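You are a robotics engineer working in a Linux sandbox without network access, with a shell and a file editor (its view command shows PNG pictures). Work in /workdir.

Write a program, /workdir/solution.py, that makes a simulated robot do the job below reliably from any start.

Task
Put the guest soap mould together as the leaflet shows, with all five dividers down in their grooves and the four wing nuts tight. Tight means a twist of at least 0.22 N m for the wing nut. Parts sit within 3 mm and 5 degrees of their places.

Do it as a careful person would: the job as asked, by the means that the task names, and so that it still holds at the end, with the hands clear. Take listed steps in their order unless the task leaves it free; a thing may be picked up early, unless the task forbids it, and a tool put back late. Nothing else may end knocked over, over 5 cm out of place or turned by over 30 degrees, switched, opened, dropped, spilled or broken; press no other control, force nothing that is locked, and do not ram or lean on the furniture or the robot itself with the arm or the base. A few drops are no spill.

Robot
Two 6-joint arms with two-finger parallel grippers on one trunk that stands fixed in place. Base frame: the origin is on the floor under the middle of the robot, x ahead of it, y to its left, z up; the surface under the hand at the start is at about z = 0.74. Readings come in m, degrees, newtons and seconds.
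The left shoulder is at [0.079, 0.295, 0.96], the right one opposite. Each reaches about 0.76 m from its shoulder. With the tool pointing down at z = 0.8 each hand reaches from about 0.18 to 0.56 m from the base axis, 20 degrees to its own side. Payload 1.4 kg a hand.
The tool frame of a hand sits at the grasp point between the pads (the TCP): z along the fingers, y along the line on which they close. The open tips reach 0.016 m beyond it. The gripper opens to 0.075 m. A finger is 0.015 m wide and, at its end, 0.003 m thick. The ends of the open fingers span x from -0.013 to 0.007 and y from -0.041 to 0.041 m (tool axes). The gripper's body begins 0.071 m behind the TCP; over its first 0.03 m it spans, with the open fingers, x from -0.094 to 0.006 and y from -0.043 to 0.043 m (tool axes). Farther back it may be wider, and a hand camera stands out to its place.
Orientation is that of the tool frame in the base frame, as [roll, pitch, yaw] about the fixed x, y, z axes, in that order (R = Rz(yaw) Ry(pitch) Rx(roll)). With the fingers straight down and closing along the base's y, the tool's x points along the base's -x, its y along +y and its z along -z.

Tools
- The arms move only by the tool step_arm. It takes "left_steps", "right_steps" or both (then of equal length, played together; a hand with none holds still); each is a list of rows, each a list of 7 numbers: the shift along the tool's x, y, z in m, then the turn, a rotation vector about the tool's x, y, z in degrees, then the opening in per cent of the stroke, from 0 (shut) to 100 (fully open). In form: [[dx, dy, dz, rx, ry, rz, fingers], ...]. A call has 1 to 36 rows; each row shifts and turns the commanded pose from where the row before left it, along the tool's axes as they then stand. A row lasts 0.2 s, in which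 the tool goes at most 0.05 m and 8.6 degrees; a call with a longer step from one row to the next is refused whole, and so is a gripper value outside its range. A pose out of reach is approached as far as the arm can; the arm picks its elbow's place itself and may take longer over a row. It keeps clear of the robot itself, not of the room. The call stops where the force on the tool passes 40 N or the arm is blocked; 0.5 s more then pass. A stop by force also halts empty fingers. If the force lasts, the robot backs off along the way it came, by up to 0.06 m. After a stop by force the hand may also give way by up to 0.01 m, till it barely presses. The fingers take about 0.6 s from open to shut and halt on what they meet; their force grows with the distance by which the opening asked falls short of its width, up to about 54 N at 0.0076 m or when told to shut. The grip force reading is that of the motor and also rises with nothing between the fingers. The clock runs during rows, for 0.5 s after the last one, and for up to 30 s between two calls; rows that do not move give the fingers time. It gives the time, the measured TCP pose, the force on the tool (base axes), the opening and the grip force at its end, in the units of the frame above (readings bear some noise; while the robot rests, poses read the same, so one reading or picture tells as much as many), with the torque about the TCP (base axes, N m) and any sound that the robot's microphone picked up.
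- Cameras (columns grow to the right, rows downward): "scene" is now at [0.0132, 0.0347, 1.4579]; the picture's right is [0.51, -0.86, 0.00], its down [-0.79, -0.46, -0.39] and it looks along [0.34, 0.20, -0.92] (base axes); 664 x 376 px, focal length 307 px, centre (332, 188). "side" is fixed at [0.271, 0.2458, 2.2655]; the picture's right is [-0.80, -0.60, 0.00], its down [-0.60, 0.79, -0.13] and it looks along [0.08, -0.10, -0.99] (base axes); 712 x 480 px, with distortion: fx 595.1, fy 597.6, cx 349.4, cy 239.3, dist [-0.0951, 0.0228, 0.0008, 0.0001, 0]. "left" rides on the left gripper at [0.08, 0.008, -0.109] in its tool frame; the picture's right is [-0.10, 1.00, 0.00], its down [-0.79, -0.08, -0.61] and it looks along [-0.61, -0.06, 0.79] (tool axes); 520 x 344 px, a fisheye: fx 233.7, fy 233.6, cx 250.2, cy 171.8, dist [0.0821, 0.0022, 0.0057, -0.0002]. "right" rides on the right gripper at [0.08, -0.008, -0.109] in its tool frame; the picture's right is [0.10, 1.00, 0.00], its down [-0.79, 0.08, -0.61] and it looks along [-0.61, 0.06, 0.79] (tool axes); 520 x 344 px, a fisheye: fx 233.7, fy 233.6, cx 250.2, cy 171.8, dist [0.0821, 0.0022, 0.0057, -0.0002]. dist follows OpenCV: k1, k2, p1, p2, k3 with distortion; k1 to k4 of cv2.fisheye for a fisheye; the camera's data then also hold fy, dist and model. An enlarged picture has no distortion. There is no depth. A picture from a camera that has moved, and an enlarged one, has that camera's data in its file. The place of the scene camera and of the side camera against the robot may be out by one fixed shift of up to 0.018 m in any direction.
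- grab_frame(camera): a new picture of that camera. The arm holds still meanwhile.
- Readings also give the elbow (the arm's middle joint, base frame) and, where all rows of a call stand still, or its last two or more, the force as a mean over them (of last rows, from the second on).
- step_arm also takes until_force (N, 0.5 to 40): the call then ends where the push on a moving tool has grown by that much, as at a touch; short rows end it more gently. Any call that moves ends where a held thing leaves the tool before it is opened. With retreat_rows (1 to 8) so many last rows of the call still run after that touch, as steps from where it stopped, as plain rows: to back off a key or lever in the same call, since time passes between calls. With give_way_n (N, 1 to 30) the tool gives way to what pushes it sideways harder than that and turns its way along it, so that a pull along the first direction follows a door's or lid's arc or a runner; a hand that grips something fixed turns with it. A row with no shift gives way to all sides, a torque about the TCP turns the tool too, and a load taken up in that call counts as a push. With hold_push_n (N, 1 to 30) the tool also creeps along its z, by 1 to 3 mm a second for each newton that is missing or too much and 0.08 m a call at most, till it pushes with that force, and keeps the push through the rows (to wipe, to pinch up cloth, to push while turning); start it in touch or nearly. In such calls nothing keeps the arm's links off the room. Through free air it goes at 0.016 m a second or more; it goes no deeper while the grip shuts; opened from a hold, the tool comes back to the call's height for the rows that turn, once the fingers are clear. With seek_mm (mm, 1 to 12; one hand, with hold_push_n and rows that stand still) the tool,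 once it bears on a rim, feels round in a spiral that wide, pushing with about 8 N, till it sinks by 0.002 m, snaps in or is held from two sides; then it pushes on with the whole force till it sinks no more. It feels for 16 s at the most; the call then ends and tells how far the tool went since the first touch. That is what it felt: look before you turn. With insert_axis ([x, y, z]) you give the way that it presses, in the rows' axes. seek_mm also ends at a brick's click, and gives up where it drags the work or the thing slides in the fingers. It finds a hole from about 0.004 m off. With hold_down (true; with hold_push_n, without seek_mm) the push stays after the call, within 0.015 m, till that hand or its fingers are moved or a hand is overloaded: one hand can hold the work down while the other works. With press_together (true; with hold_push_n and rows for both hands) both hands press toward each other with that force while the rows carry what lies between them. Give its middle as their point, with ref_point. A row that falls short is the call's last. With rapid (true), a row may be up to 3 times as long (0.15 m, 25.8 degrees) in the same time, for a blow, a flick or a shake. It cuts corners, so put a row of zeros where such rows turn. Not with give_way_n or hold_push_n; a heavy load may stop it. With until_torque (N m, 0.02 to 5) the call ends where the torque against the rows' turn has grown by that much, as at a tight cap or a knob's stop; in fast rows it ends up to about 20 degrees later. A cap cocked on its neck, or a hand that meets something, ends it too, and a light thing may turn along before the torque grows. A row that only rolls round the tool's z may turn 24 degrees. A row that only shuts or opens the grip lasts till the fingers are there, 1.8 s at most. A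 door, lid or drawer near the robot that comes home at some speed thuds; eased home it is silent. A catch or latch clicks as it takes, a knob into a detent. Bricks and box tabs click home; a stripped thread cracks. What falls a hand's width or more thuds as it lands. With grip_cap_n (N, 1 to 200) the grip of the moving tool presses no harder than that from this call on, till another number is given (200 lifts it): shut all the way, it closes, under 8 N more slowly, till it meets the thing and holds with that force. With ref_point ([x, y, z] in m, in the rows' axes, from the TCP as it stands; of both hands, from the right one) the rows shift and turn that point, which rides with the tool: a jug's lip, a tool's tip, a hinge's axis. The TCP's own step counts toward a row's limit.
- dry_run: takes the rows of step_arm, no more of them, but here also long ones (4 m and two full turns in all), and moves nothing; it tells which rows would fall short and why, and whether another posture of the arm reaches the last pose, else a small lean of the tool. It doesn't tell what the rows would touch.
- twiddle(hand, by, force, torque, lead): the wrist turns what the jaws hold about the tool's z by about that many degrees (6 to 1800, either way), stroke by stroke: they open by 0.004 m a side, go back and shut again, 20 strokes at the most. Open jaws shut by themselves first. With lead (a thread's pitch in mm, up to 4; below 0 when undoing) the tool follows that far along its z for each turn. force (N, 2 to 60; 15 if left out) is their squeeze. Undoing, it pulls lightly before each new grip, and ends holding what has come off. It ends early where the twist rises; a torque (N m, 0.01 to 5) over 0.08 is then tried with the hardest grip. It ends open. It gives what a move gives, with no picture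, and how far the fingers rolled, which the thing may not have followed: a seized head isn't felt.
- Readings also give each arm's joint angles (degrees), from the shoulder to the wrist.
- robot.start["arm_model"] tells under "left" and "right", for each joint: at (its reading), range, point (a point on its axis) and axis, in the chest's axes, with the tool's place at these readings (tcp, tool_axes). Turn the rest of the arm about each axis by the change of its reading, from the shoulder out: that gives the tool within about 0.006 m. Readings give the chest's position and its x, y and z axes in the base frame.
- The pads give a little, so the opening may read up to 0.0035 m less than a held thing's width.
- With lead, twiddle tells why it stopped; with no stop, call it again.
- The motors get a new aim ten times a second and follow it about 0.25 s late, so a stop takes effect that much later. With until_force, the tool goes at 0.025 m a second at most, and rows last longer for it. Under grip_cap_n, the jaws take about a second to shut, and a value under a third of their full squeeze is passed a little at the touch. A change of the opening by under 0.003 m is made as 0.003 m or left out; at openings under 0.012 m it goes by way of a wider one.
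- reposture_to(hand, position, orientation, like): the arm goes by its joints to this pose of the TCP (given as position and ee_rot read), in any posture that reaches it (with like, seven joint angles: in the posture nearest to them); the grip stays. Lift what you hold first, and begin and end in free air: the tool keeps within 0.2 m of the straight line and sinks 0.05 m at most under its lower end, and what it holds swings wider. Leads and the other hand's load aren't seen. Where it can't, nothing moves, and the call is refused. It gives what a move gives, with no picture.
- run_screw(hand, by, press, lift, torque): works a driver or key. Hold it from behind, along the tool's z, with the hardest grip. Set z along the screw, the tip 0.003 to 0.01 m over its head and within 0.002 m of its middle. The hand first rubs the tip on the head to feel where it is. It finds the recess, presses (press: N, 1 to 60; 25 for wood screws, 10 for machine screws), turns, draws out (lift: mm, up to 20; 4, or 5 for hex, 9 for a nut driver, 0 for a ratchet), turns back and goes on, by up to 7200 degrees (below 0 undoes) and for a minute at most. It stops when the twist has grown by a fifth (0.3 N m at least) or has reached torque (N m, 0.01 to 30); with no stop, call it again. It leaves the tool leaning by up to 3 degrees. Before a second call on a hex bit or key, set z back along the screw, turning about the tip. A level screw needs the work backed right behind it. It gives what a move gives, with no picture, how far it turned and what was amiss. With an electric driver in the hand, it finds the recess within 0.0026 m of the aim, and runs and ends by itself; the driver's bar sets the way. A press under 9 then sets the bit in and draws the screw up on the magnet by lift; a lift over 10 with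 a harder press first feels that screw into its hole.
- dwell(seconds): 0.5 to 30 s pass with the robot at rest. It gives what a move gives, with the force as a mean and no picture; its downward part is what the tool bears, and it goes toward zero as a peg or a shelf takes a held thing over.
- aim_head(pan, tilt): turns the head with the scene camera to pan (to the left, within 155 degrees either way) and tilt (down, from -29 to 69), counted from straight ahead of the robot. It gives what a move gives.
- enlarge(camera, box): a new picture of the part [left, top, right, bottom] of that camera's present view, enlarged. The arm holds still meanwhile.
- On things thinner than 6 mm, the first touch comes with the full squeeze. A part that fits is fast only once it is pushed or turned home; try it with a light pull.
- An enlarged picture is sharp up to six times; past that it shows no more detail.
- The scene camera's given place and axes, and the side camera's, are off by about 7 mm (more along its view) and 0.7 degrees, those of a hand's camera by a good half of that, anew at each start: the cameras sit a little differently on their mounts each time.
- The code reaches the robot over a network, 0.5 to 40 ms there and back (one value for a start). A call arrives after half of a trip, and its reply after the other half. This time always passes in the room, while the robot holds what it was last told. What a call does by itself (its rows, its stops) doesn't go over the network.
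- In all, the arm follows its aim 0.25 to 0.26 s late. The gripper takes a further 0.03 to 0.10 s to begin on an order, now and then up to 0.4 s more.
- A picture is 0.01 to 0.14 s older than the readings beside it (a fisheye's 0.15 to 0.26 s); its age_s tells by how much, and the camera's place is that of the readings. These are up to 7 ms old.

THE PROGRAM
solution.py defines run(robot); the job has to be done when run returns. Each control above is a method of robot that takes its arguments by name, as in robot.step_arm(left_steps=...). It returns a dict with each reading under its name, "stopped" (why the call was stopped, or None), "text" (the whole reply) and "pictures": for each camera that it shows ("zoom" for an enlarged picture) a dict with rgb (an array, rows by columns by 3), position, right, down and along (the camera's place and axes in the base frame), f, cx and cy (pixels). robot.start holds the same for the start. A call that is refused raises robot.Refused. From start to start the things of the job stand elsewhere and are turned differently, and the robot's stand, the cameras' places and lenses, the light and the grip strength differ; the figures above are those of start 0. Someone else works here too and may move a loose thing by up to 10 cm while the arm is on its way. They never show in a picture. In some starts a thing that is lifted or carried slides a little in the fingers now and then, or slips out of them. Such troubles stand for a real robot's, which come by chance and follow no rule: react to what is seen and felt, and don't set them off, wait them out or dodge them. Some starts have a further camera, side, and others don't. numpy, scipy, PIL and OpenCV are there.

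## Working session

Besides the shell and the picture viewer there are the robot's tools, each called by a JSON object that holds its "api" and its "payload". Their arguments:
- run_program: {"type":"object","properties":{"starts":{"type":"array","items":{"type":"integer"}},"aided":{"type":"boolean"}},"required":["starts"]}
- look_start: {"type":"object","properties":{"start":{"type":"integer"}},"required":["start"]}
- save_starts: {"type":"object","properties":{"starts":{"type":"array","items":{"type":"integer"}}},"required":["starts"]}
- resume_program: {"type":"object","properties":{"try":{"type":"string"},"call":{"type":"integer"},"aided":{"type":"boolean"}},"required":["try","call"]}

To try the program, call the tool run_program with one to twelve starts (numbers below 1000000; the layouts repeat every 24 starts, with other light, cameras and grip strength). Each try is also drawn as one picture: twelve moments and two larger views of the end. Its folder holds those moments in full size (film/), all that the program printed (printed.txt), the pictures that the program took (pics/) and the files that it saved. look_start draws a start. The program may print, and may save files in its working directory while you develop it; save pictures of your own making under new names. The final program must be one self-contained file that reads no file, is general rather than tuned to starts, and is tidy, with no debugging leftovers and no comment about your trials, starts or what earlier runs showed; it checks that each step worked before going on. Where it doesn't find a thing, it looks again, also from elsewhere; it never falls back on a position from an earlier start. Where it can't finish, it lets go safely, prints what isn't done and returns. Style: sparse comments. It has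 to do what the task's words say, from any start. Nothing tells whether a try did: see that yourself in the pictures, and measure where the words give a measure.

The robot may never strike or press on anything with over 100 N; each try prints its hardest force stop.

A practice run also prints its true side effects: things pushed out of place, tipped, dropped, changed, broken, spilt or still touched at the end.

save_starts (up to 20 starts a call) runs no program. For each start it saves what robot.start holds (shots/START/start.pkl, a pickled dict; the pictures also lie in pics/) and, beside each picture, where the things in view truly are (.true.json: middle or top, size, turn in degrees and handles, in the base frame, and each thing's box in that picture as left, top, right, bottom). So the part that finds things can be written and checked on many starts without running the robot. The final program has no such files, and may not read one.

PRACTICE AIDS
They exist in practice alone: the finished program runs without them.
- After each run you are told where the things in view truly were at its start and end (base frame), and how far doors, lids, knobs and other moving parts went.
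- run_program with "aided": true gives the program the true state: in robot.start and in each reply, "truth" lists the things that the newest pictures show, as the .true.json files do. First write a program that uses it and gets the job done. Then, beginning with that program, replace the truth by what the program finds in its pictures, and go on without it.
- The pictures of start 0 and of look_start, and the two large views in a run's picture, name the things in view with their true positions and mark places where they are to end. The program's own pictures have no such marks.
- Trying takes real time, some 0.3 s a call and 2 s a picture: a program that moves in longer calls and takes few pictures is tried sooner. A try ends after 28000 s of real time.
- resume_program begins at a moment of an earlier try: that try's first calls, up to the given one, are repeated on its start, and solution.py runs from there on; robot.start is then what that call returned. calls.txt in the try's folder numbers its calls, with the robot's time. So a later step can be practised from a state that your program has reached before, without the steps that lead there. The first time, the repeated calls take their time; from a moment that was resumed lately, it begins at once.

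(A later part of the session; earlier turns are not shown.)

```bash
cd /workdir && cat src/g_survey.py src/f_world.py
```

```text
# ---------------------------------------------------------------- the view from the head

CELL = 2 * MM
CORNER = np.array([-0.1, -0.6])
CELLS = CORNER + CELL * np.moveaxis(np.mgrid[:560, :750], 0, -1)
COUNTS = dict(base=1, long=2, short=2, yellow=2, blue=3, bar=2, nut=4)
SLIDING = sigmas(4, 4, 0.01, 0.01, 0.01, 3)


def lookup(image, X):
    index = ((X[..., :2] - CORNER) / CELL + 0.5).astype(int)
    return image[np.clip(index[..., 0], 0, image.shape[0] - 1), np.clip(index[..., 1], 0, image.shape[1] - 1)]


def fill(image, uv, value):
    cv2.fillConvexPoly(image, cv2.convexHull((np.clip(uv, -9999, 9999) * 16).astype(np.int32)), value, shift=4)


def paint(image, X, value):
    fill(image, (X[:, 1::-1] - CORNER[::-1]) / CELL, value)


def disc(radius):
    n = int(round(radius / CELL))
    return (np.hypot(*np.mgrid[-n:n + 1, -n:n + 1]) <= n + 0.45).astype(np.uint8)


def depth_inside(mask):
    return cv2.distanceTransform(mask.astype(np.uint8), cv2.DIST_L2, 5) * CELL


def rectangles(field, length, width, most=6):
    """Flat poses at which a rectangle of this size best matches the field, with their scores."""
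    every = 1 + int(width / 0.04)
    seeds = CELLS[::every, ::every][field[::every, ::every] > 0.4]
    seeds = seeds[::1 + len(seeds) // 6000]
    if not len(seeds):
        return []
    xs, out = np.linspace(-0.47, 0.47, 12) * length, 3 * MM + every * CELL
    inner = [(x, y * max(width / 2 - CELL * every, 0)) for x in xs for y in (-1, 1)]
    sides = [(x, y * (width / 2 + out)) for x in xs for y in (-1, 1)]
    ends = [(x * (length / 2 + out), y * width) for x in (-1, 1) for y in (-0.3, 0, 0.3)]
    points = np.array(inner + sides + ends)
    weights = np.r_[[1 / 24] * 24, [-0.6 / 24] * 24, [-0.4 / 6] * 6]
    yaws = np.arange(0, 180, 3 if width > 8 * MM else 1.5) * DEG
    scores = np.array([lookup(field, seeds[:, None] + points @ rot(yaw * UP)[:2, :2].T) @ weights for yaw in yaws])
    yaws, scores = yaws[scores.argmax(0)], scores.max(0)
    found = []
    while len(found) < most and scores.max() > 0.3:
        k = scores.argmax()
        T = flat(*seeds[k], yaws[k])
        found.append((T, scores[k]))
        local = np.abs((seeds - seeds[k]) @ T[:2, :2])
        scores[(local[:, 0] < 0.6 * length) & (local[:, 1] < width / 2 + out)] = 0
    return found


class Survey:
    """Finds the parts, the table top and what else stands on it."""

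    def __init__(self, eyes):
        self.eyes, self.parts = eyes, eyes.parts
        self.mount, self.head, self.phantoms = np.eye(4), None, []

    def look(self, pan, tilt):
        if self.head != (pan, tilt):
            self.eyes.robot.aim_head(pan=pan, tilt=tilt)
            self.head = pan, tilt
        whole = self.eyes.picture("scene")
        w, h = whole.size // 3
        canvas = np.zeros((3 * whole.size[1], 3 * whole.size[0], 3), np.float32)
        focal, centre = 3 * whole.focal, 3 * whole.centre + 1
        for box in [(i * w, j * h, i * w + w + 1, j * h + h + 1) for j in range(3) for i in range(3)]:
            tile = self.eyes.robot.enlarge(camera="scene", box=[int(v) for v in box])["pictures"]["zoom"]
            k = focal[0] / tile["f"]
            M = np.c_[k * np.eye(2), centre - k * (np.array([tile["cx"], tile["cy"]]) - 0.5)]
            cv2.warpAffine(tile["rgb"].astype(np.float32), M, canvas.shape[1::-1], canvas, cv2.INTER_LINEAR, cv2.BORDER_TRANSPARENT)
        self.picture = Picture(dict(tile, rgb=canvas, f=focal[0], cx=centre[0] + 0.5, cy=centre[1] + 0.5), whole.hue)
        self.camera = Node(whole.given @ self.mount)
        self.view = View(self.camera, [self.picture], [frozen(body) for arm in self.eyes.arms for body in arm.bodies])

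    def pixels(self, X):
        return self.picture.project(apply(inv(self.camera.T), X))

    def from_above(self, image, z):
        uv = self.pixels(np.dstack([CELLS, np.full(CELLS.shape[:2], TABLE + z)])).astype(np.float32)
        return cv2.remap(image, uv[..., 0], uv[..., 1], cv2.INTER_LINEAR)

    def colours(self, z):
        return self.picture.classify(self.from_above(self.picture.rgb, z))

    def footprints(self, colour, low, high):
        """Where an upright column of this colour could stand, apart from the parts already found."""
        colours = [YELLOW, WOOD] if colour == YELLOW else [colour]
        field = np.min([self.colours(z)[..., colours].sum(-1) for z in np.linspace(low, high, 2 + int((high - low) / 0.014))], 0)
        for part in self.parts:
            paint(field, apply(part.world, part.shape.hull.corners), 0.0)
        return field * self.table

    def find_table(self):
        green = cv2.morphologyEx((self.colours(0)[..., GREEN] > 0.6).astype(np.uint8), cv2.MORPH_OPEN, disc(5 * MM))
        count, labels, stats, _ = cv2.connectedComponentsWithStats(cv2.dilate(green, disc(14 * MM)))
        if count < 2:
            raise Trouble("the table is not in view")
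        spots = CELLS[(labels == 1 + stats[1:, cv2.CC_STAT_AREA].argmax()) & (green > 0)]
        self.table, lower_rim = np.zeros_like(green), np.zeros_like(green)
        paint(self.table, spots, 1)
        paint(lower_rim, spots + 0.035 * (spots - self.camera.T[:2, 3]), 1)
        self.table &= lower_rim

    def match(self, part, reaches=(5, 3, 2, 1)):
        """Fits a part that lies on the table, and tells how well its outline agrees with the picture."""
        start = part.T
        Fit([self.view], [part], {part: level(part, SLIDING)}, self.parts, reaches)
        found = part.T
        support = Fit([self.view], [part], {part: (level(part, SLIDING + sigmas(0, 0, 12, 0.5, 0.5, 0)), start)}, self.parts, (4, 2, 1)).support(part)[0]
        part.T = found
        return support

    def find(self, kind, strict):
        """Looks for parts of a kind that stand on the table; if strict, only for those that are in plain view."""
        shape = SHAPES[kind]
        length, width, height = shape.size
        field = self.footprints(shape.colour, height - 0.003 if kind == "base" else 0.004, height - 0.003)
        found = []
        for T, score in rectangles(field, length, width):
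            part = Part(kind, T)
            support = self.match(part)
            if kind in WALLS and groove_side(self.view, part, self.parts) < 0:
                part.T = part.T @ turn(z=np.pi)
            log("   find", kind, part.middle[:2], "%.2f %.2f %.2f" % (score, support, self.shown(part)))
            if support > 0.35 and not (strict and min(score, support, self.shown(part)) < 0.75):
                found.append((score + support, part))
        self.adopt(kind, found)

    def adopt(self, kind, found):
        """Takes on the best of the scored finds; those that a close look has failed to confirm before come last."""
        def rank(find):
            return 0.4 * sum(np.linalg.norm(find[1].middle - p.middle) < 0.012 for p in self.phantoms if p.kind == kind) - find[0]

        self.parts += [part for _, part in sorted(found, key=rank)[:self.wanted(kind)]]

    def traces(self, kind):
        """Places where a missing part's colour shows, on the table or above it."""
        shape = SHAPES[kind]
        colour = self.picture.classify(self.picture.rgb, strict=True)[..., shape.colour].copy()
        for part in self.parts:
            if part.shape.colour == shape.colour:
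                fill(colour, self.pixels(apply(part.world, part.shape.hull.corners)), 0.0)
        found = rectangles(self.from_above(colour, 0.035) * self.table, 0.8 * shape.size[0], shape.size[1], 2)
        return [T[:3, 3] + 0.035 * UP for T, _ in found]

    def unexplained(self, z):
        """The cells that show neither the table nor a known part."""
        known = np.zeros(self.picture.rgb.shape[:2], np.uint8)
        for part in self.parts:
            for solid in part.shape.solids:
                fill(known, self.pixels(apply(part.world, solid.corners)), 1)
        known = self.from_above(cv2.dilate(known, np.ones((7, 7), np.uint8)), z)
        return (self.colours(z)[..., GREEN] < 0.35) & (known == 0) & (self.table > 0)

    def find_nuts(self):
        odd = self.unexplained(6 * MM).astype(np.uint8)
        count, labels, stats, _ = cv2.connectedComponentsWithStats(cv2.dilate(odd, disc(2 * MM)))
        found = []
        for i in range(1, count):
            spots = CELLS[(labels == i) & (odd > 0)] if max(stats[i, 2:4]) * CELL < 0.055 else []
            if len(spots) > 12:
                nut = Part("nut", flat(*spots.mean(0), 0))
                score = search(self.view, nut, self.parts, [turn(z=a * DEG) for a in range(0, 180, 10)], grid(0.009, 0.009, 0, MM), MM)
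                if score > 0.24:
                    found.append((score + min(len(spots), 50) / 200, nut))
        self.adopt("nut", found)

    def find_rack(self):
        """Any one divider suggests places for the full rack; the best of them is fitted with all five."""
        kinds = ["yellow"] * 2 + ["blue"] * 3
        ys = RACK_PITCH * np.arange(2, -3, -1)
        fields = {kind: self.footprints(SHAPES[kind].colour, 0.024, 0.053) for kind in DIVIDERS}
        guesses = np.array([T @ turn(z=flip) @ shift(x, -y) for kind, field in fields.items()
                            for T, _ in rectangles(field, *SHAPES[kind].size[:2], 3) for flip in (0, np.pi)
                            for y in ys for x in np.arange(-25, 26) * CELL])
        if not len(guesses):
            return
        rows = [(cv2.dilate(fields[kind], disc(CELL)), SHAPES[kind].size[0] / 2, y) for kind, y in zip(kinds, ys)]
        rows += [(self.colours(0.019)[..., BROWN], 0.035, y - RACK_PITCH / 2) for y in ys[:4]]
        score = 0
        for field, half, y in rows:
            xs = np.r_[np.linspace(-1, 1, 16) * (half - 0.002), np.outer((-1, 1), half + np.array([4, 8, 12]) * MM).ravel()]
            X = guesses[:, None, :3, 3] + np.c_[xs, 0 * xs + y, 0 * xs] @ guesses[:, :3, :3].swapaxes(1, 2)
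            score = score + lookup(field, X) @ np.r_[[1 / 16] * 16, [-0.1] * 6]
        if score.max() > 2.5:
            rack = Part("rack", guesses[score.argmax()])
            group = [rack] + [Part(kind, shift(0, y, RACK_FLOOR), rack) for kind, y in zip(kinds, ys)]
            Fit([self.view], group, {rack: SLIDING}, self.parts, (5, 3, 2, 1))
            self.parts += group

    def align(self):
        """The parts' known sizes and the flat table tell the camera's height and tilt."""
        parts = [p for p in self.parts if p.kind != "nut"]
        loose = {p: level(p, SLIDING * (0.3 if p.parent else 3)) for p in parts}
        loose[self.camera] = level(self.camera, sigmas(0.01, 0.01, 12, 0.8, 0.8, 0.01)), self.picture.given
        Fit([self.view], parts, loose, reaches=(4, 3, 2, 1, 1))

    def find_clutter(self):
        """Heights of everything else: pink card lies flat, small things are low, large ones may stand up steeply."""
        odd = cv2.morphologyEx(self.unexplained(0).astype(np.uint8), cv2.MORPH_OPEN, disc(3 * MM))
        odd = cv2.morphologyEx(odd, cv2.MORPH_CLOSE, disc(8 * MM))
        colours = self.colours(0)
        count, labels, stats, _ = cv2.connectedComponentsWithStats(odd)
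        height = np.where(depth_inside(1 - self.table) > 0.04, 0.05, 0.0)
        for i in range(1, count):
            blob = labels == i
            if stats[i, cv2.CC_STAT_AREA] * CELL ** 2 < 0.008:
                height[blob] = 0.035
            else:
                pink = cv2.blur(colours[..., OTHER], (15, 15)) > 0.5
                height[blob] = np.where(pink, 0.008, 0.02 + 3 * depth_inside(blob & ~pink | (self.table == 0)))[blob]
        x, y = np.moveaxis(CELLS, -1, 0)
        height[(x < PLATFORM[0]) & (np.abs(y) < PLATFORM[1])] = PLATFORM[2] + 0.005 - TABLE
        height[np.hypot(x, y) < 0.06] = 0.7
        for arm in self.eyes.arms:
            height[np.linalg.norm(CELLS - arm.chain.root[:2], axis=-1) < 0.085] = 0.35
        self.clutter = (TABLE + np.minimum(height, 0.7)).astype(np.float32)

    def follow(self, root):
        """Finds the base or the rack again, with what it carries, even if it has been pushed aside."""
        group = [root] + [p for p in self.parts if p.parent is root]
        support = Fit([self.view], group, {root: SLIDING}, self.parts, (4, 2, 1)).support(*group)[0]
        log("  review", root.kind, support)
        if support < 0.55:
            before = root.T
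            search(self.view, root, self.parts, turns_about((0, 0, 0), UP, range(-40, 41, 2)), grid(0.12, 0.12, 0, 3 * MM), 3 * MM)
            if Fit([self.view], group, {root: SLIDING}, self.parts, (4, 2, 1)).support(*group)[0] < support + 0.1:
                root.T = before

    def shown(self, part):
        """The share of a part that is in view."""
        X, eye = apply(part.world, part.shape.rows[::4, :3]), self.camera.T[:3, 3]
        covered = np.any([hidden(p, eye, X, 0.0) for p in self.parts + self.view.hiding if p is not part], 0)
        return np.mean(self.picture.inside(self.pixels(X)) & ~covered)

    def review(self):
        """Lines the camera up with the known parts, and forgets the loose ones that are no longer where they were."""
        loose = [p for p in self.parts if p.parent is None and p.kind not in ("base", "rack")]
        self.phantoms += [p for p in loose if p.lost]
        self.parts[:] = [p for p in self.parts if p not in self.phantoms]
        parts = [p for p in self.parts if p.kind != "nut" and (p.parent is None or isinstance(p.parent, Part))]
        Fit([self.view], parts, {self.camera: level(self.camera, sigmas(3, 3, 3, 0.5, 0.5, 0.5))}, self.parts, (6, 4, 2, 1))
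        for root in self.eyes.of("base") + self.eyes.of("rack"):
            self.follow(root)
        for part in loose:
            if part in self.parts and self.shown(part) > 0.6 and (part.kind == "nut" or self.match(part) < 0.55):
                self.parts.remove(part)
        for part in self.parts:
            part.lost = False

    def wanted(self, kind):
        return COUNTS[kind] - sum(p.shape.name == SHAPES[kind].name for p in self.parts)

    def missing(self):
        return [kind for kind in COUNTS if self.wanted(kind)]

    def run(self, pan=15, tilt=58):
        self.look(pan, tilt)
        first = not self.parts
        if not first:
            self.review()
        self.find_table()
        for kind in self.missing():
            if kind not in ("nut", *DIVIDERS):
                self.find(kind, strict=kind == "bar" and not first)
        if not self.eyes.of("rack"):
            self.find_rack()
        if first and self.parts:
            self.align()
            self.find_table()
        self.mount = inv(self.picture.given) @ self.camera.T
        self.find_nuts()
        self.find_clutter()


# ---------------------------------------------------------------- looking

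STANDING = sigmas(1.0, 1.0, 0.1, 0.1, 0.1, 0.5)
RACKED = sigmas(1.5, 1.0, 0.2, 1.0, 0.2, 0.7)
FITTED = sigmas(0.5, 0.5, 0.2, 0.4, 0.1, 0.3)
GRIPPED = sigmas(1.0, 0.3, 1.0, 0.4, 0.7, 0.5)
DISTURBED = sigmas(4, 4, 0.1, 0.1, 0.1, 3)
FALLEN = sigmas(5, 5, 5, 10, 4, 4)
WALLS, DIVIDERS, IN_GROOVES = ("long", "short"), ("yellow", "blue"), ("short", "yellow", "blue")


def level(node, sigma):
    """The covariance, in the node's own axes, of sigmas given in the table's axes."""
    A = np.kron(np.eye(2), node.world[:3, :3].T)
    return A @ np.diag(sigma ** 2) @ A.T


class Part(Node):
    def __init__(self, kind, T, parent=None):
        super().__init__(T, SHAPES[kind], parent)
        self.kind, self.slot, self.relays = kind, None, 0
        self.done = self.lost = self.askew = False
        self.nominal = None if parent is None else T

    @property
    def propped(self):
        """Whether the part is loose but does not stand flat on the table."""
        return self.parent is None and (abs(self.T[2, 3] - TABLE) > 1.5 * MM or self.T[2, 2] < np.cos(2 * DEG))

    def belief(self):
        """How far the part may have strayed since it was last seen, and from where."""
        if self.parent is None:
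            return 0.25 * FALLEN if self.propped else level(self, STANDING)
        if not isinstance(self.parent, Part):
            return GRIPPED
        return RACKED if self.slot is None else FITTED, blend(self.nominal, self.T, 0.75)

    @property
    def middle(self):
        return apply(self.world, UP * self.shape.size[2] / 2)


class Eyes:
    def __init__(self, robot, arms):
        self.robot, self.arms = robot, arms
        self.hues, self.parts, self.earlier = {}, [], None

    def of(self, kind):
        return [part for part in self.parts if part.kind == kind]

    def picture(self, camera, box=None):
        if box is None:
            picture = Picture(self.robot.grab_frame(camera=camera)["pictures"][camera], self.hues.get(camera))
            self.hues.setdefault(camera, picture.hue)
            return picture
        return Picture(self.robot.enlarge(camera=camera, box=[int(v) for v in box])["pictures"]["zoom"], self.hues.get(camera))

    def view(self, arm, details=(), half=50):
        """The hand camera's picture, with enlarged ones round the given points."""
        if not arm.still:
            arm.wait()
        pictures = [self.picture(arm.hand)]
        for X in details:
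            uv = np.clip(pictures[0].project(apply(inv(arm.camera.world), X)), half, pictures[0].size - half)
            pictures.append(self.picture(arm.hand, np.r_[uv - half, uv + half]))
        return View(arm.camera, pictures, [body for a in self.arms for body in a.bodies])

    def in_sight(self, view):
        near = []
        for part in self.parts:
            X = apply(inv(view.camera.world) @ part.world, part.shape.rows[::7, :3])
            limit = 0.2 if part.kind == "nut" else 0.36
            if np.sum(view.pictures[0].inside(view.pictures[0].project(X)) & (np.linalg.norm(X, axis=1) < limit)) > 3:
                near.append(part)
        return near

    def shows(self, view, part):
        return len(visible_edges(part, view, self.parts)["X"]) > 60

    def calibrate_mount(self, arm):
        """Finds where the camera sits, from the open fingertips."""
        view = self.view(arm, [apply(f.world, UP * 0.008) for f in arm.fingers], 45)
        view.hiding = []
        given, best = arm.camera.T, (0, arm.camera.T)
        for depth in (0, -0.008, 0.008):
            arm.camera.T = given @ shift(z=depth)
            fit = Fit([view], arm.fingers, {arm.camera: (sigmas(4, 4, 8, 0.05, 0.05, 0.3), given)}, reaches=(5, 3, 2, 1, 0.5))
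            best = max(best, (min(fit.support(f)[0] for f in arm.fingers), arm.camera.T), key=lambda b: b[0])
        arm.camera.T = best[1]
        return best[0] > 0.55

    def fit(self, arm, view, unsure=None, reaches=(4, 2, 1, 0.5)):
        """Fits the hand and the parts in sight to a view, and learns from it where the arm truly is."""
        parts = self.in_sight(view)
        expected = arm.tool.T.copy()
        loose = {arm.tool: (arm.calibration.doubt(arm.q, arm.slack), expected)}
        for part in parts + [p.parent for p in parts if isinstance(p.parent, Part)]:
            loose[part] = (unsure or {}).get(part, part.belief())
        self.earlier = {node: node.T for node in loose}, arm.calibration.state.copy(), arm.calibration.cov.copy()
        if np.sqrt(np.trace(loose[arm.tool][0][3:, 3:])) > 2 * DEG:
            swing_onto(view, parts, arm.tool)
            Fit([view], parts, {arm.tool: loose[arm.tool]}, self.parts, (12, 8, 5, 3))
        fit = Fit([view], parts, loose, self.parts, reaches)
        arm.calibration.learn(arm.q, arm.slack, untwist(inv(expected) @ arm.tool.T), fit.doubt(arm.tool))
        return fit

    def confirm(self, arm, fit, part):
        """Takes the last fit back unless it shows the part, or what it carries, where it was expected."""
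        support, count = fit.support(part, *[p for p in self.parts if p.parent is part])
        log("  confirm", part.kind, "%.2f/%d" % (support, count), "across %.2f/%d" % fit.support(part, across=True))
        if support < 0.45 or count < 15:
            poses, arm.calibration.state, arm.calibration.cov = self.earlier
            for node, T in poses.items():
                node.T = T
            part.lost = True
            raise Lost(f"the {part.shape.name} is not where it was")
```

```bash
cd /workdir && cat src/d_chain.py src/e_arm.py; cat dev/stub.py dev/cp.py
```

```text
# ---------------------------------------------------------------- kinematics

def reading_pose(reply, hand):
    return pose(Rotation.from_euler("xyz", reply[hand + "_ee_rot"], degrees=True).as_matrix(), reply[hand + "_position"])


class Chain:
    """One arm's geometry. The angles are swing, shoulder, elbow (0 when straight), wrist pitch, wrist roll and twist."""

    def __init__(self, start, hand):
        model, used = start["arm_model"][hand], [0, 1, 3, 4, 5, 6]
        chest = np.array(start["chest position"])
        P, last = np.array(model["point"])[used] + chest, unit(np.array(model["axis"][6]))
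        tool = pose(nearest_rotation(np.array(model["tool_axes"]).T), chest + model["tcp"])
        wrist = P[5] + last * ((P[4] - P[5]) @ last)
        self.root = np.r_[P[0, :2], P[1, 2]]
        self.offset = np.linalg.norm(P[1, :2] - P[0, :2])
        self.links = np.linalg.norm(np.diff([P[1], P[2], P[3], wrist], axis=0), axis=1)
        self.hand = -apply(inv(tool), wrist) * (1, 0, 1)
        self.limits = np.radians(model["range"])[used]
        self.limits[1:4] += (self.angles(tool) - np.radians(model["at"])[used])[1:4, None]
        self.limits[[0, 4, 5]] -= self.limits[[0, 4, 5]].mean(1, keepdims=True)

    def frames(self, q):
        """The tool's pose, and a point and the axis of each joint."""
        out, side = np.array([np.cos(q[0]), np.sin(q[0]), 0]), np.array([-np.sin(q[0]), np.cos(q[0]), 0])
        pitch = np.cumsum(q[1:4])
        steps = self.links[:, None] * (np.outer(np.sin(pitch), out) + np.outer(np.cos(pitch), UP))
        P = np.cumsum(np.vstack([self.root, self.offset * out, steps, np.zeros(3)]), 0)
        W = rot(q[0] * UP) @ rot((0, pitch[2], 0))
        R = W @ rot((q[4], 0, 0)) @ rot(q[5] * UP)
        return pose(R, P[5] + R @ self.hand), P, np.array([UP, side, side, side, W[:, 0], R[:, 2]])

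    def pose(self, q):
        return self.frames(q)[0]

    def solve(self, T):
        """The angles for any number of poses, and how much reach is left over in metres."""
        R = T[..., :3, :3]
        wrist = T[..., :3, 3] - R @ self.hand - self.root
        swing = np.arctan2(wrist[..., 1], wrist[..., 0])
        c, s = np.cos(swing)[..., None], np.sin(swing)[..., None]
        out, side = c * R[..., 0, :] + s * R[..., 1, :], c * R[..., 1, :] - s * R[..., 0, :]
        pitch = np.arctan2(out[..., 2], R[..., 2, 2]) % (2 * np.pi)
        a, b, w = self.links
        r = np.hypot(wrist[..., 0], wrist[..., 1]) - self.offset - w * np.sin(pitch)
        z = wrist[..., 2] - w * np.cos(pitch)
        elbow = np.arccos(np.clip((r * r + z * z - a * a - b * b) / (2 * a * b), -1, 1))
        shoulder = np.arctan2(r, z) - np.arctan2(b * np.sin(elbow), a + b * np.cos(elbow))
        q = [swing, shoulder, elbow, pitch - shoulder - elbow, -np.arcsin(np.clip(side[..., 2], -1, 1)),
             np.arctan2(side[..., 0], side[..., 1])]
        return np.stack(q, -1), a + b - np.hypot(r, z)

    def angles(self, T):
        return self.solve(T)[0]


# ---------------------------------------------------------------- arms

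FRICTION = np.array([0.28, 0.76, 0.55, 0.45, 0.42, 0.44]) * DEG
SWAY = FRICTION * (1, 1, -1, -1, 1, 1)
PLAY = np.array([0.17, 0.03, 0.03, 0.03, 0.08, 0.06]) * DEG
FOLDED = np.array([180, 180, 145, 180, 180, 180]) * DEG
DRIFT = sigmas(4, 4, 4, 1, 1, 1)
DOWN = np.diag([-1.0, 1.0, -1.0, 1.0])
PLATFORM = np.array([0.166, 0.44, 0.852])
KNUCKLES = np.array([(x, k * y, z, 1) for x, y, z in ((-0.094, 0.043, -0.071), (0.006, 0.043, -0.071), (0.097, 0.02, -0.096)) for k in (-1, 1)])


def line(start, end, step):
    gap = untwist(inv(start) @ end)
    n = int(max(np.linalg.norm(gap[:3]) / step, np.linalg.norm(gap[3:]) / (5 * DEG))) + 1
    return [blend(start, end, (i + 1) / n) for i in range(n)]


class Calibration:
    """A Kalman filter for the gap between the tool's reading and its true pose; its last six states are local."""

    SIGMAS = np.r_[np.array([0.7, 1, 1.5, 2, 1.5, 3.5, 0.1, 0.4, 0.8, 0.8]) * DEG, [0.006] * 6, 0.5 * PLAY[0],
                   sigmas(15, 15, 2, 0.15, 0.15, 0.8), sigmas(1, 1, 1, 0.5, 0.5, 0.5), sigmas(0.8, 0.8, 0.8, 0.2, 0.2, 0.2)]

    def __init__(self, chain):
        self.chain = chain
        self.state = np.zeros(len(self.SIGMAS))
        self.state[6:10] = np.array([0.04, 0.1, 0.7, 1.0]) * DEG
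        self.state[16] = PLAY[0]
        self.cov = np.diag(self.SIGMAS ** 2)

    def features(self, q, slack):
        T, P, A = self.chain.frames(q)
        J = np.vstack([np.cross(A, T[:3, 3] - P).T, A.T])
        masses = np.array([(P[1] + P[2]) / 2, (P[2] + P[3]) / 2, P[4], apply(T, (-0.03, 0, -0.09))])
        weights = np.outer([12, 9, 8, 7], -UP)
        load = [A[i] @ np.cross(masses - P[i], weights)[min(i - 1, 3):].sum(0) for i in range(1, 5)]
        base = np.eye(6)
        base[:3, 3:] = np.cross(np.eye(3), T[:3, 3] - P[0]).T
        world = np.hstack([J, J[:, 1:5] * load, J * (q - (0, 0.5, 1, 1.5, 0, 0)), J @ (slack / PLAY[0])[:, None], base])
        turned = np.kron(np.eye(2), T[:3, :3].T)
        return np.hstack([turned @ world, np.eye(6), turned])

    def gap(self, q, slack=np.zeros(6)):
        return self.features(q, slack) @ self.state

    def doubt(self, q, slack):
        H = self.features(q, slack)
        return H @ self.cov @ H.T

    def travel(self, distance):
        keep = np.ones(len(self.state))
        keep[-6:] = 0.96 * np.exp(-distance / 0.12)
        self.state *= keep
        self.cov = self.cov * np.outer(keep, keep) + np.diag((1 - keep ** 2) * self.SIGMAS ** 2)

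    def learn(self, q, slack, change, doubt):
        H = self.features(q, slack)
        before = H @ self.cov @ H.T
        gain = self.cov @ H.T @ np.linalg.inv(before)
        self.state += gain @ change
        self.cov -= gain @ (before - doubt) @ gain.T


class Arm:
    def __init__(self, robot, hand):
        self.robot, self.hand = robot, hand
        self.chain = Chain(robot.start, hand)
        self.calibration = Calibration(self.chain)
        self.aim = reading_pose(robot.start, hand)
        self.q = self.chain.angles(self.aim)
        self.slack = np.zeros(6)
        self.opening = STROKE
        self.tool = Node(self.aim)
        self.camera = Node(inv(self.aim) @ Picture(robot.start["pictures"][hand]).given, parent=self.tool)
        self.fingers = [Node(np.eye(4), FINGERS[side], self.tool) for side in (-1, 1)]
        self.bodies = self.fingers + [Node(np.eye(4), PALM, self.tool)]
        self.held, self.grasped = None, 0.0
        self.still = True
        self.note(robot.start, [])

    def note(self, reply, path):
        """Takes in a reply, and follows the play in the gears along the path that led to it."""
        q = self.chain.angles(reading_pose(reply, self.hand))
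        motor, link = self.q, self.q + self.slack
        for aim in path:
            motor = np.clip(motor, aim - FRICTION, aim + FRICTION)
            link = np.clip(link, motor - PLAY, motor + PLAY)
        self.slack = np.clip(link - q, -PLAY, PLAY)
        self.calibration.travel(np.linalg.norm((q - self.q) * (0.4, 0.4, 0.3, 0.2, 0.2, 0.1)))
        self.q, self.reply = q, reply
        self.width = reply[self.hand + "_gripper_width"]
        self.force = np.array(reply.get(self.hand + "_mean force", reply[self.hand + "_force"]))
        self.torque = np.array(reply[self.hand + "_torque"])
        self.tool.T = self.true_pose(q, self.slack)
        for side, node in zip((-1, 1), self.fingers):
            node.T = shift(y=side * (self.width + (1.0 * MM if self.held else 0)) / 2)

    def resume(self):
        """Makes the commanded pose the measured one."""
        self.aim = self.chain.pose(self.q)
        position, orientation, like = (list(self.reply[f"{self.hand}_{key}"]) for key in ("position", "ee_rot", "joint angles"))
        with suppress(self.robot.Refused):
            self.note(self.robot.reposture_to(hand=self.hand, position=position, orientation=orientation, like=like), [])

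    def true_pose(self, q, slack=np.zeros(6)):
        return self.chain.pose(q) @ twist(self.calibration.gap(q, slack))

    def angles_for(self, T):
        q = self.chain.angles(T)
        for _ in range(2):
            q = self.chain.angles(T @ inv(twist(self.calibration.gap(q))))
        return q

    def effort(self, T):
        """A cost for any number of poses: small well inside the arm's range, infinite outside it."""
        T = T.copy()
        T[..., :3, 3] -= self.calibration.state[17:20]
        q, spare = self.chain.solve(T)
        q = q - self.calibration.state[:6]
        spare = np.minimum(spare, self.chain.links[:2].sum() * (1 - np.cos(np.maximum(q[..., 2], 0) / 2)))
        room = np.minimum(q - self.chain.limits[:, 0], np.minimum(self.chain.limits[:, 1], FOLDED) - q).min(-1)
        clear = np.maximum(*(np.tensordot(KNUCKLES, T[..., i, :], (1, -1)) - PLATFORM[i] for i in (0, 2))).min(0)
        margins = (1.5, spare / 0.035), (4, spare / 0.014), (1, room / (16 * DEG)), (6, (clear - 0.01) / 0.022)
        cost = sum(weight * np.clip(1 - left, 0, 1) ** 2 for weight, left in margins)
        return np.where((spare > 0.005) & (room > 4 * DEG) & (clear > 0.01), cost, np.inf)

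    def strides(self, q, goal, pace):
        step = untwist(inv(self.chain.pose(q)) @ self.chain.pose(goal))
        return max(np.linalg.norm(step[:3]) / (0.045 * pace), np.linalg.norm(step[3:]) / (8 * DEG * max(pace, 1)))

    def rows(self, path):
        rows = []
        for q in path:
            T = self.chain.pose(q)
            step = untwist(inv(self.aim) @ T)
            rows.append([*map(float, step[:3]), *map(float, step[3:] / DEG), float(100 * self.opening / STROKE)])
            self.aim = T
        return rows

    def run(self, path, **options):
        return play({self: path}, **options)

    def wait(self, rows=2, **options):
        return self.run([self.chain.angles(self.aim)] * rows, **options)

    def jaws(self, opening):
        self.opening = opening
        return self.wait(3)

    def track(self, poses):
        """Joint aims that lead the joints' friction along these true poses."""
        path = np.array([self.q] + [self.angles_for(T) for T in poses])
        lead = np.zeros(6)
        aims = []
        for before, q in zip(path, path[1:]):
            lead = np.clip(lead + 4 * (q - before), -FRICTION, FRICTION)
            aims.append(q + lead)
        return aims

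    def along(self, first, step, middle, last):
        """Goes straight to the first pose in short steps, through the middle ones, and straight on to the last."""
        return self.run(self.track(line(self.tool.T, first[0], step) + middle + line(middle[-1], last[0], step)))

    def glide(self, T, step=0.012, **options):
        return self.run(self.track(line(self.tool.T, T, step)), **options)

    def error(self, T):
        return untwist(inv(T) @ self.tool.T)

    def trim(self, T, gain):
        """In free air, part of what the tool misses its goal by is put down to a drift of the command."""
        self.aim = self.aim @ twist(np.clip(self.error(T), -DRIFT, DRIFT) * np.repeat((gain, gain / 2.5), 3))

    def shake(self, T, size=2.2):
        """Sways the joints about the goal, less and less, which frees them of their friction."""
        goal = self.angles_for(T)
        return self.run([goal + SWAY * a * (-1) ** k for k, a in enumerate(np.linspace(size, 0.8, 8))] + [goal] * 2)

    def settle(self, T, within, tries=3):
        for _ in range(tries):
            if np.all(np.abs(self.error(T)) < within):
                return True
            self.shake(T)
            self.trim(T, 0.5)
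        return np.all(np.abs(self.error(T)) < within)


def play(paths, **options):
    """Runs joint paths of equal length, one for each arm given; tells whether a torque limit ended them."""
    arms, pace = list(paths), 3 if options.get("rapid") else 1
    last = [arm.chain.angles(arm.aim) for arm in arms]
    fine = []
    for goals in zip(*paths.values()):
        n = 1
        while True:
            knots = [np.linspace(q, goal, n + 1) for q, goal in zip(last, goals)]
            if all(arm.strides(a, b, pace) <= 1 for arm, k in zip(arms, knots) for a, b in zip(k, k[1:])):
                break
            n += 1 + n // 4
        fine += list(zip(*[k[1:] for k in knots]))
        last = goals
    for i in range(0, len(fine), 36):
        parts = list(zip(*fine[i:i + 36]))
        reply = arms[0].robot.step_arm(**{arm.hand + "_steps": arm.rows(p) for arm, p in zip(arms, parts)}, **options)
        for arm, p in zip(arms, parts):
            arm.note(reply, [] if reply["stopped"] else p)
            arm.still = len(p) > 1 and np.abs(p[-1] - p[-2]).max() < 1e-6
            if reply["stopped"]:
                arm.aim = arm.chain.pose(arm.q)
        why = reply["stopped"] or ""
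        for arm in arms:
            if arm.held and arm.held.slot is None and ("left the tool" in why or arm.width < 0.4 * arm.grasped):
                part, arm.held = arm.held, None
                part.attach(None)
                part.lost = True
                raise Lost(f"the {part.shape.name} slipped out")
            if np.any(np.abs(untwist(inv(arm.aim) @ arm.chain.pose(arm.q))) > sigmas(45, 45, 45, 15, 15, 35)):
                arm.resume()
                raise Trouble(f"the {arm.hand} arm does not follow")
        if "torque grew" in why:
            return True
        if why:
            raise Trouble(why)
    return False
exec(open('/workdir/dev/aid.py').read())
def run(robot):
    job=Job(Counted(robot)); job.PATIENCE=6
    try: job.work(); job.finish()
    except Exception: log(traceback.format_exc())
    log('END',job.undone())
import os,tempfile,sys
def from_cp(run,n):
    global START
    os.chdir(tempfile.mkdtemp()); exec(open('/workdir/dev/aid.py').read(),globals()); START=int(run.split('start')[1].split('_')[0])
    class R: start=None; Refused=Exception
    globals()['log']=lambda *a: print(*a)
    return restore(R(),f'/workdir/runs/{run}/cp{n}.pkl')
```

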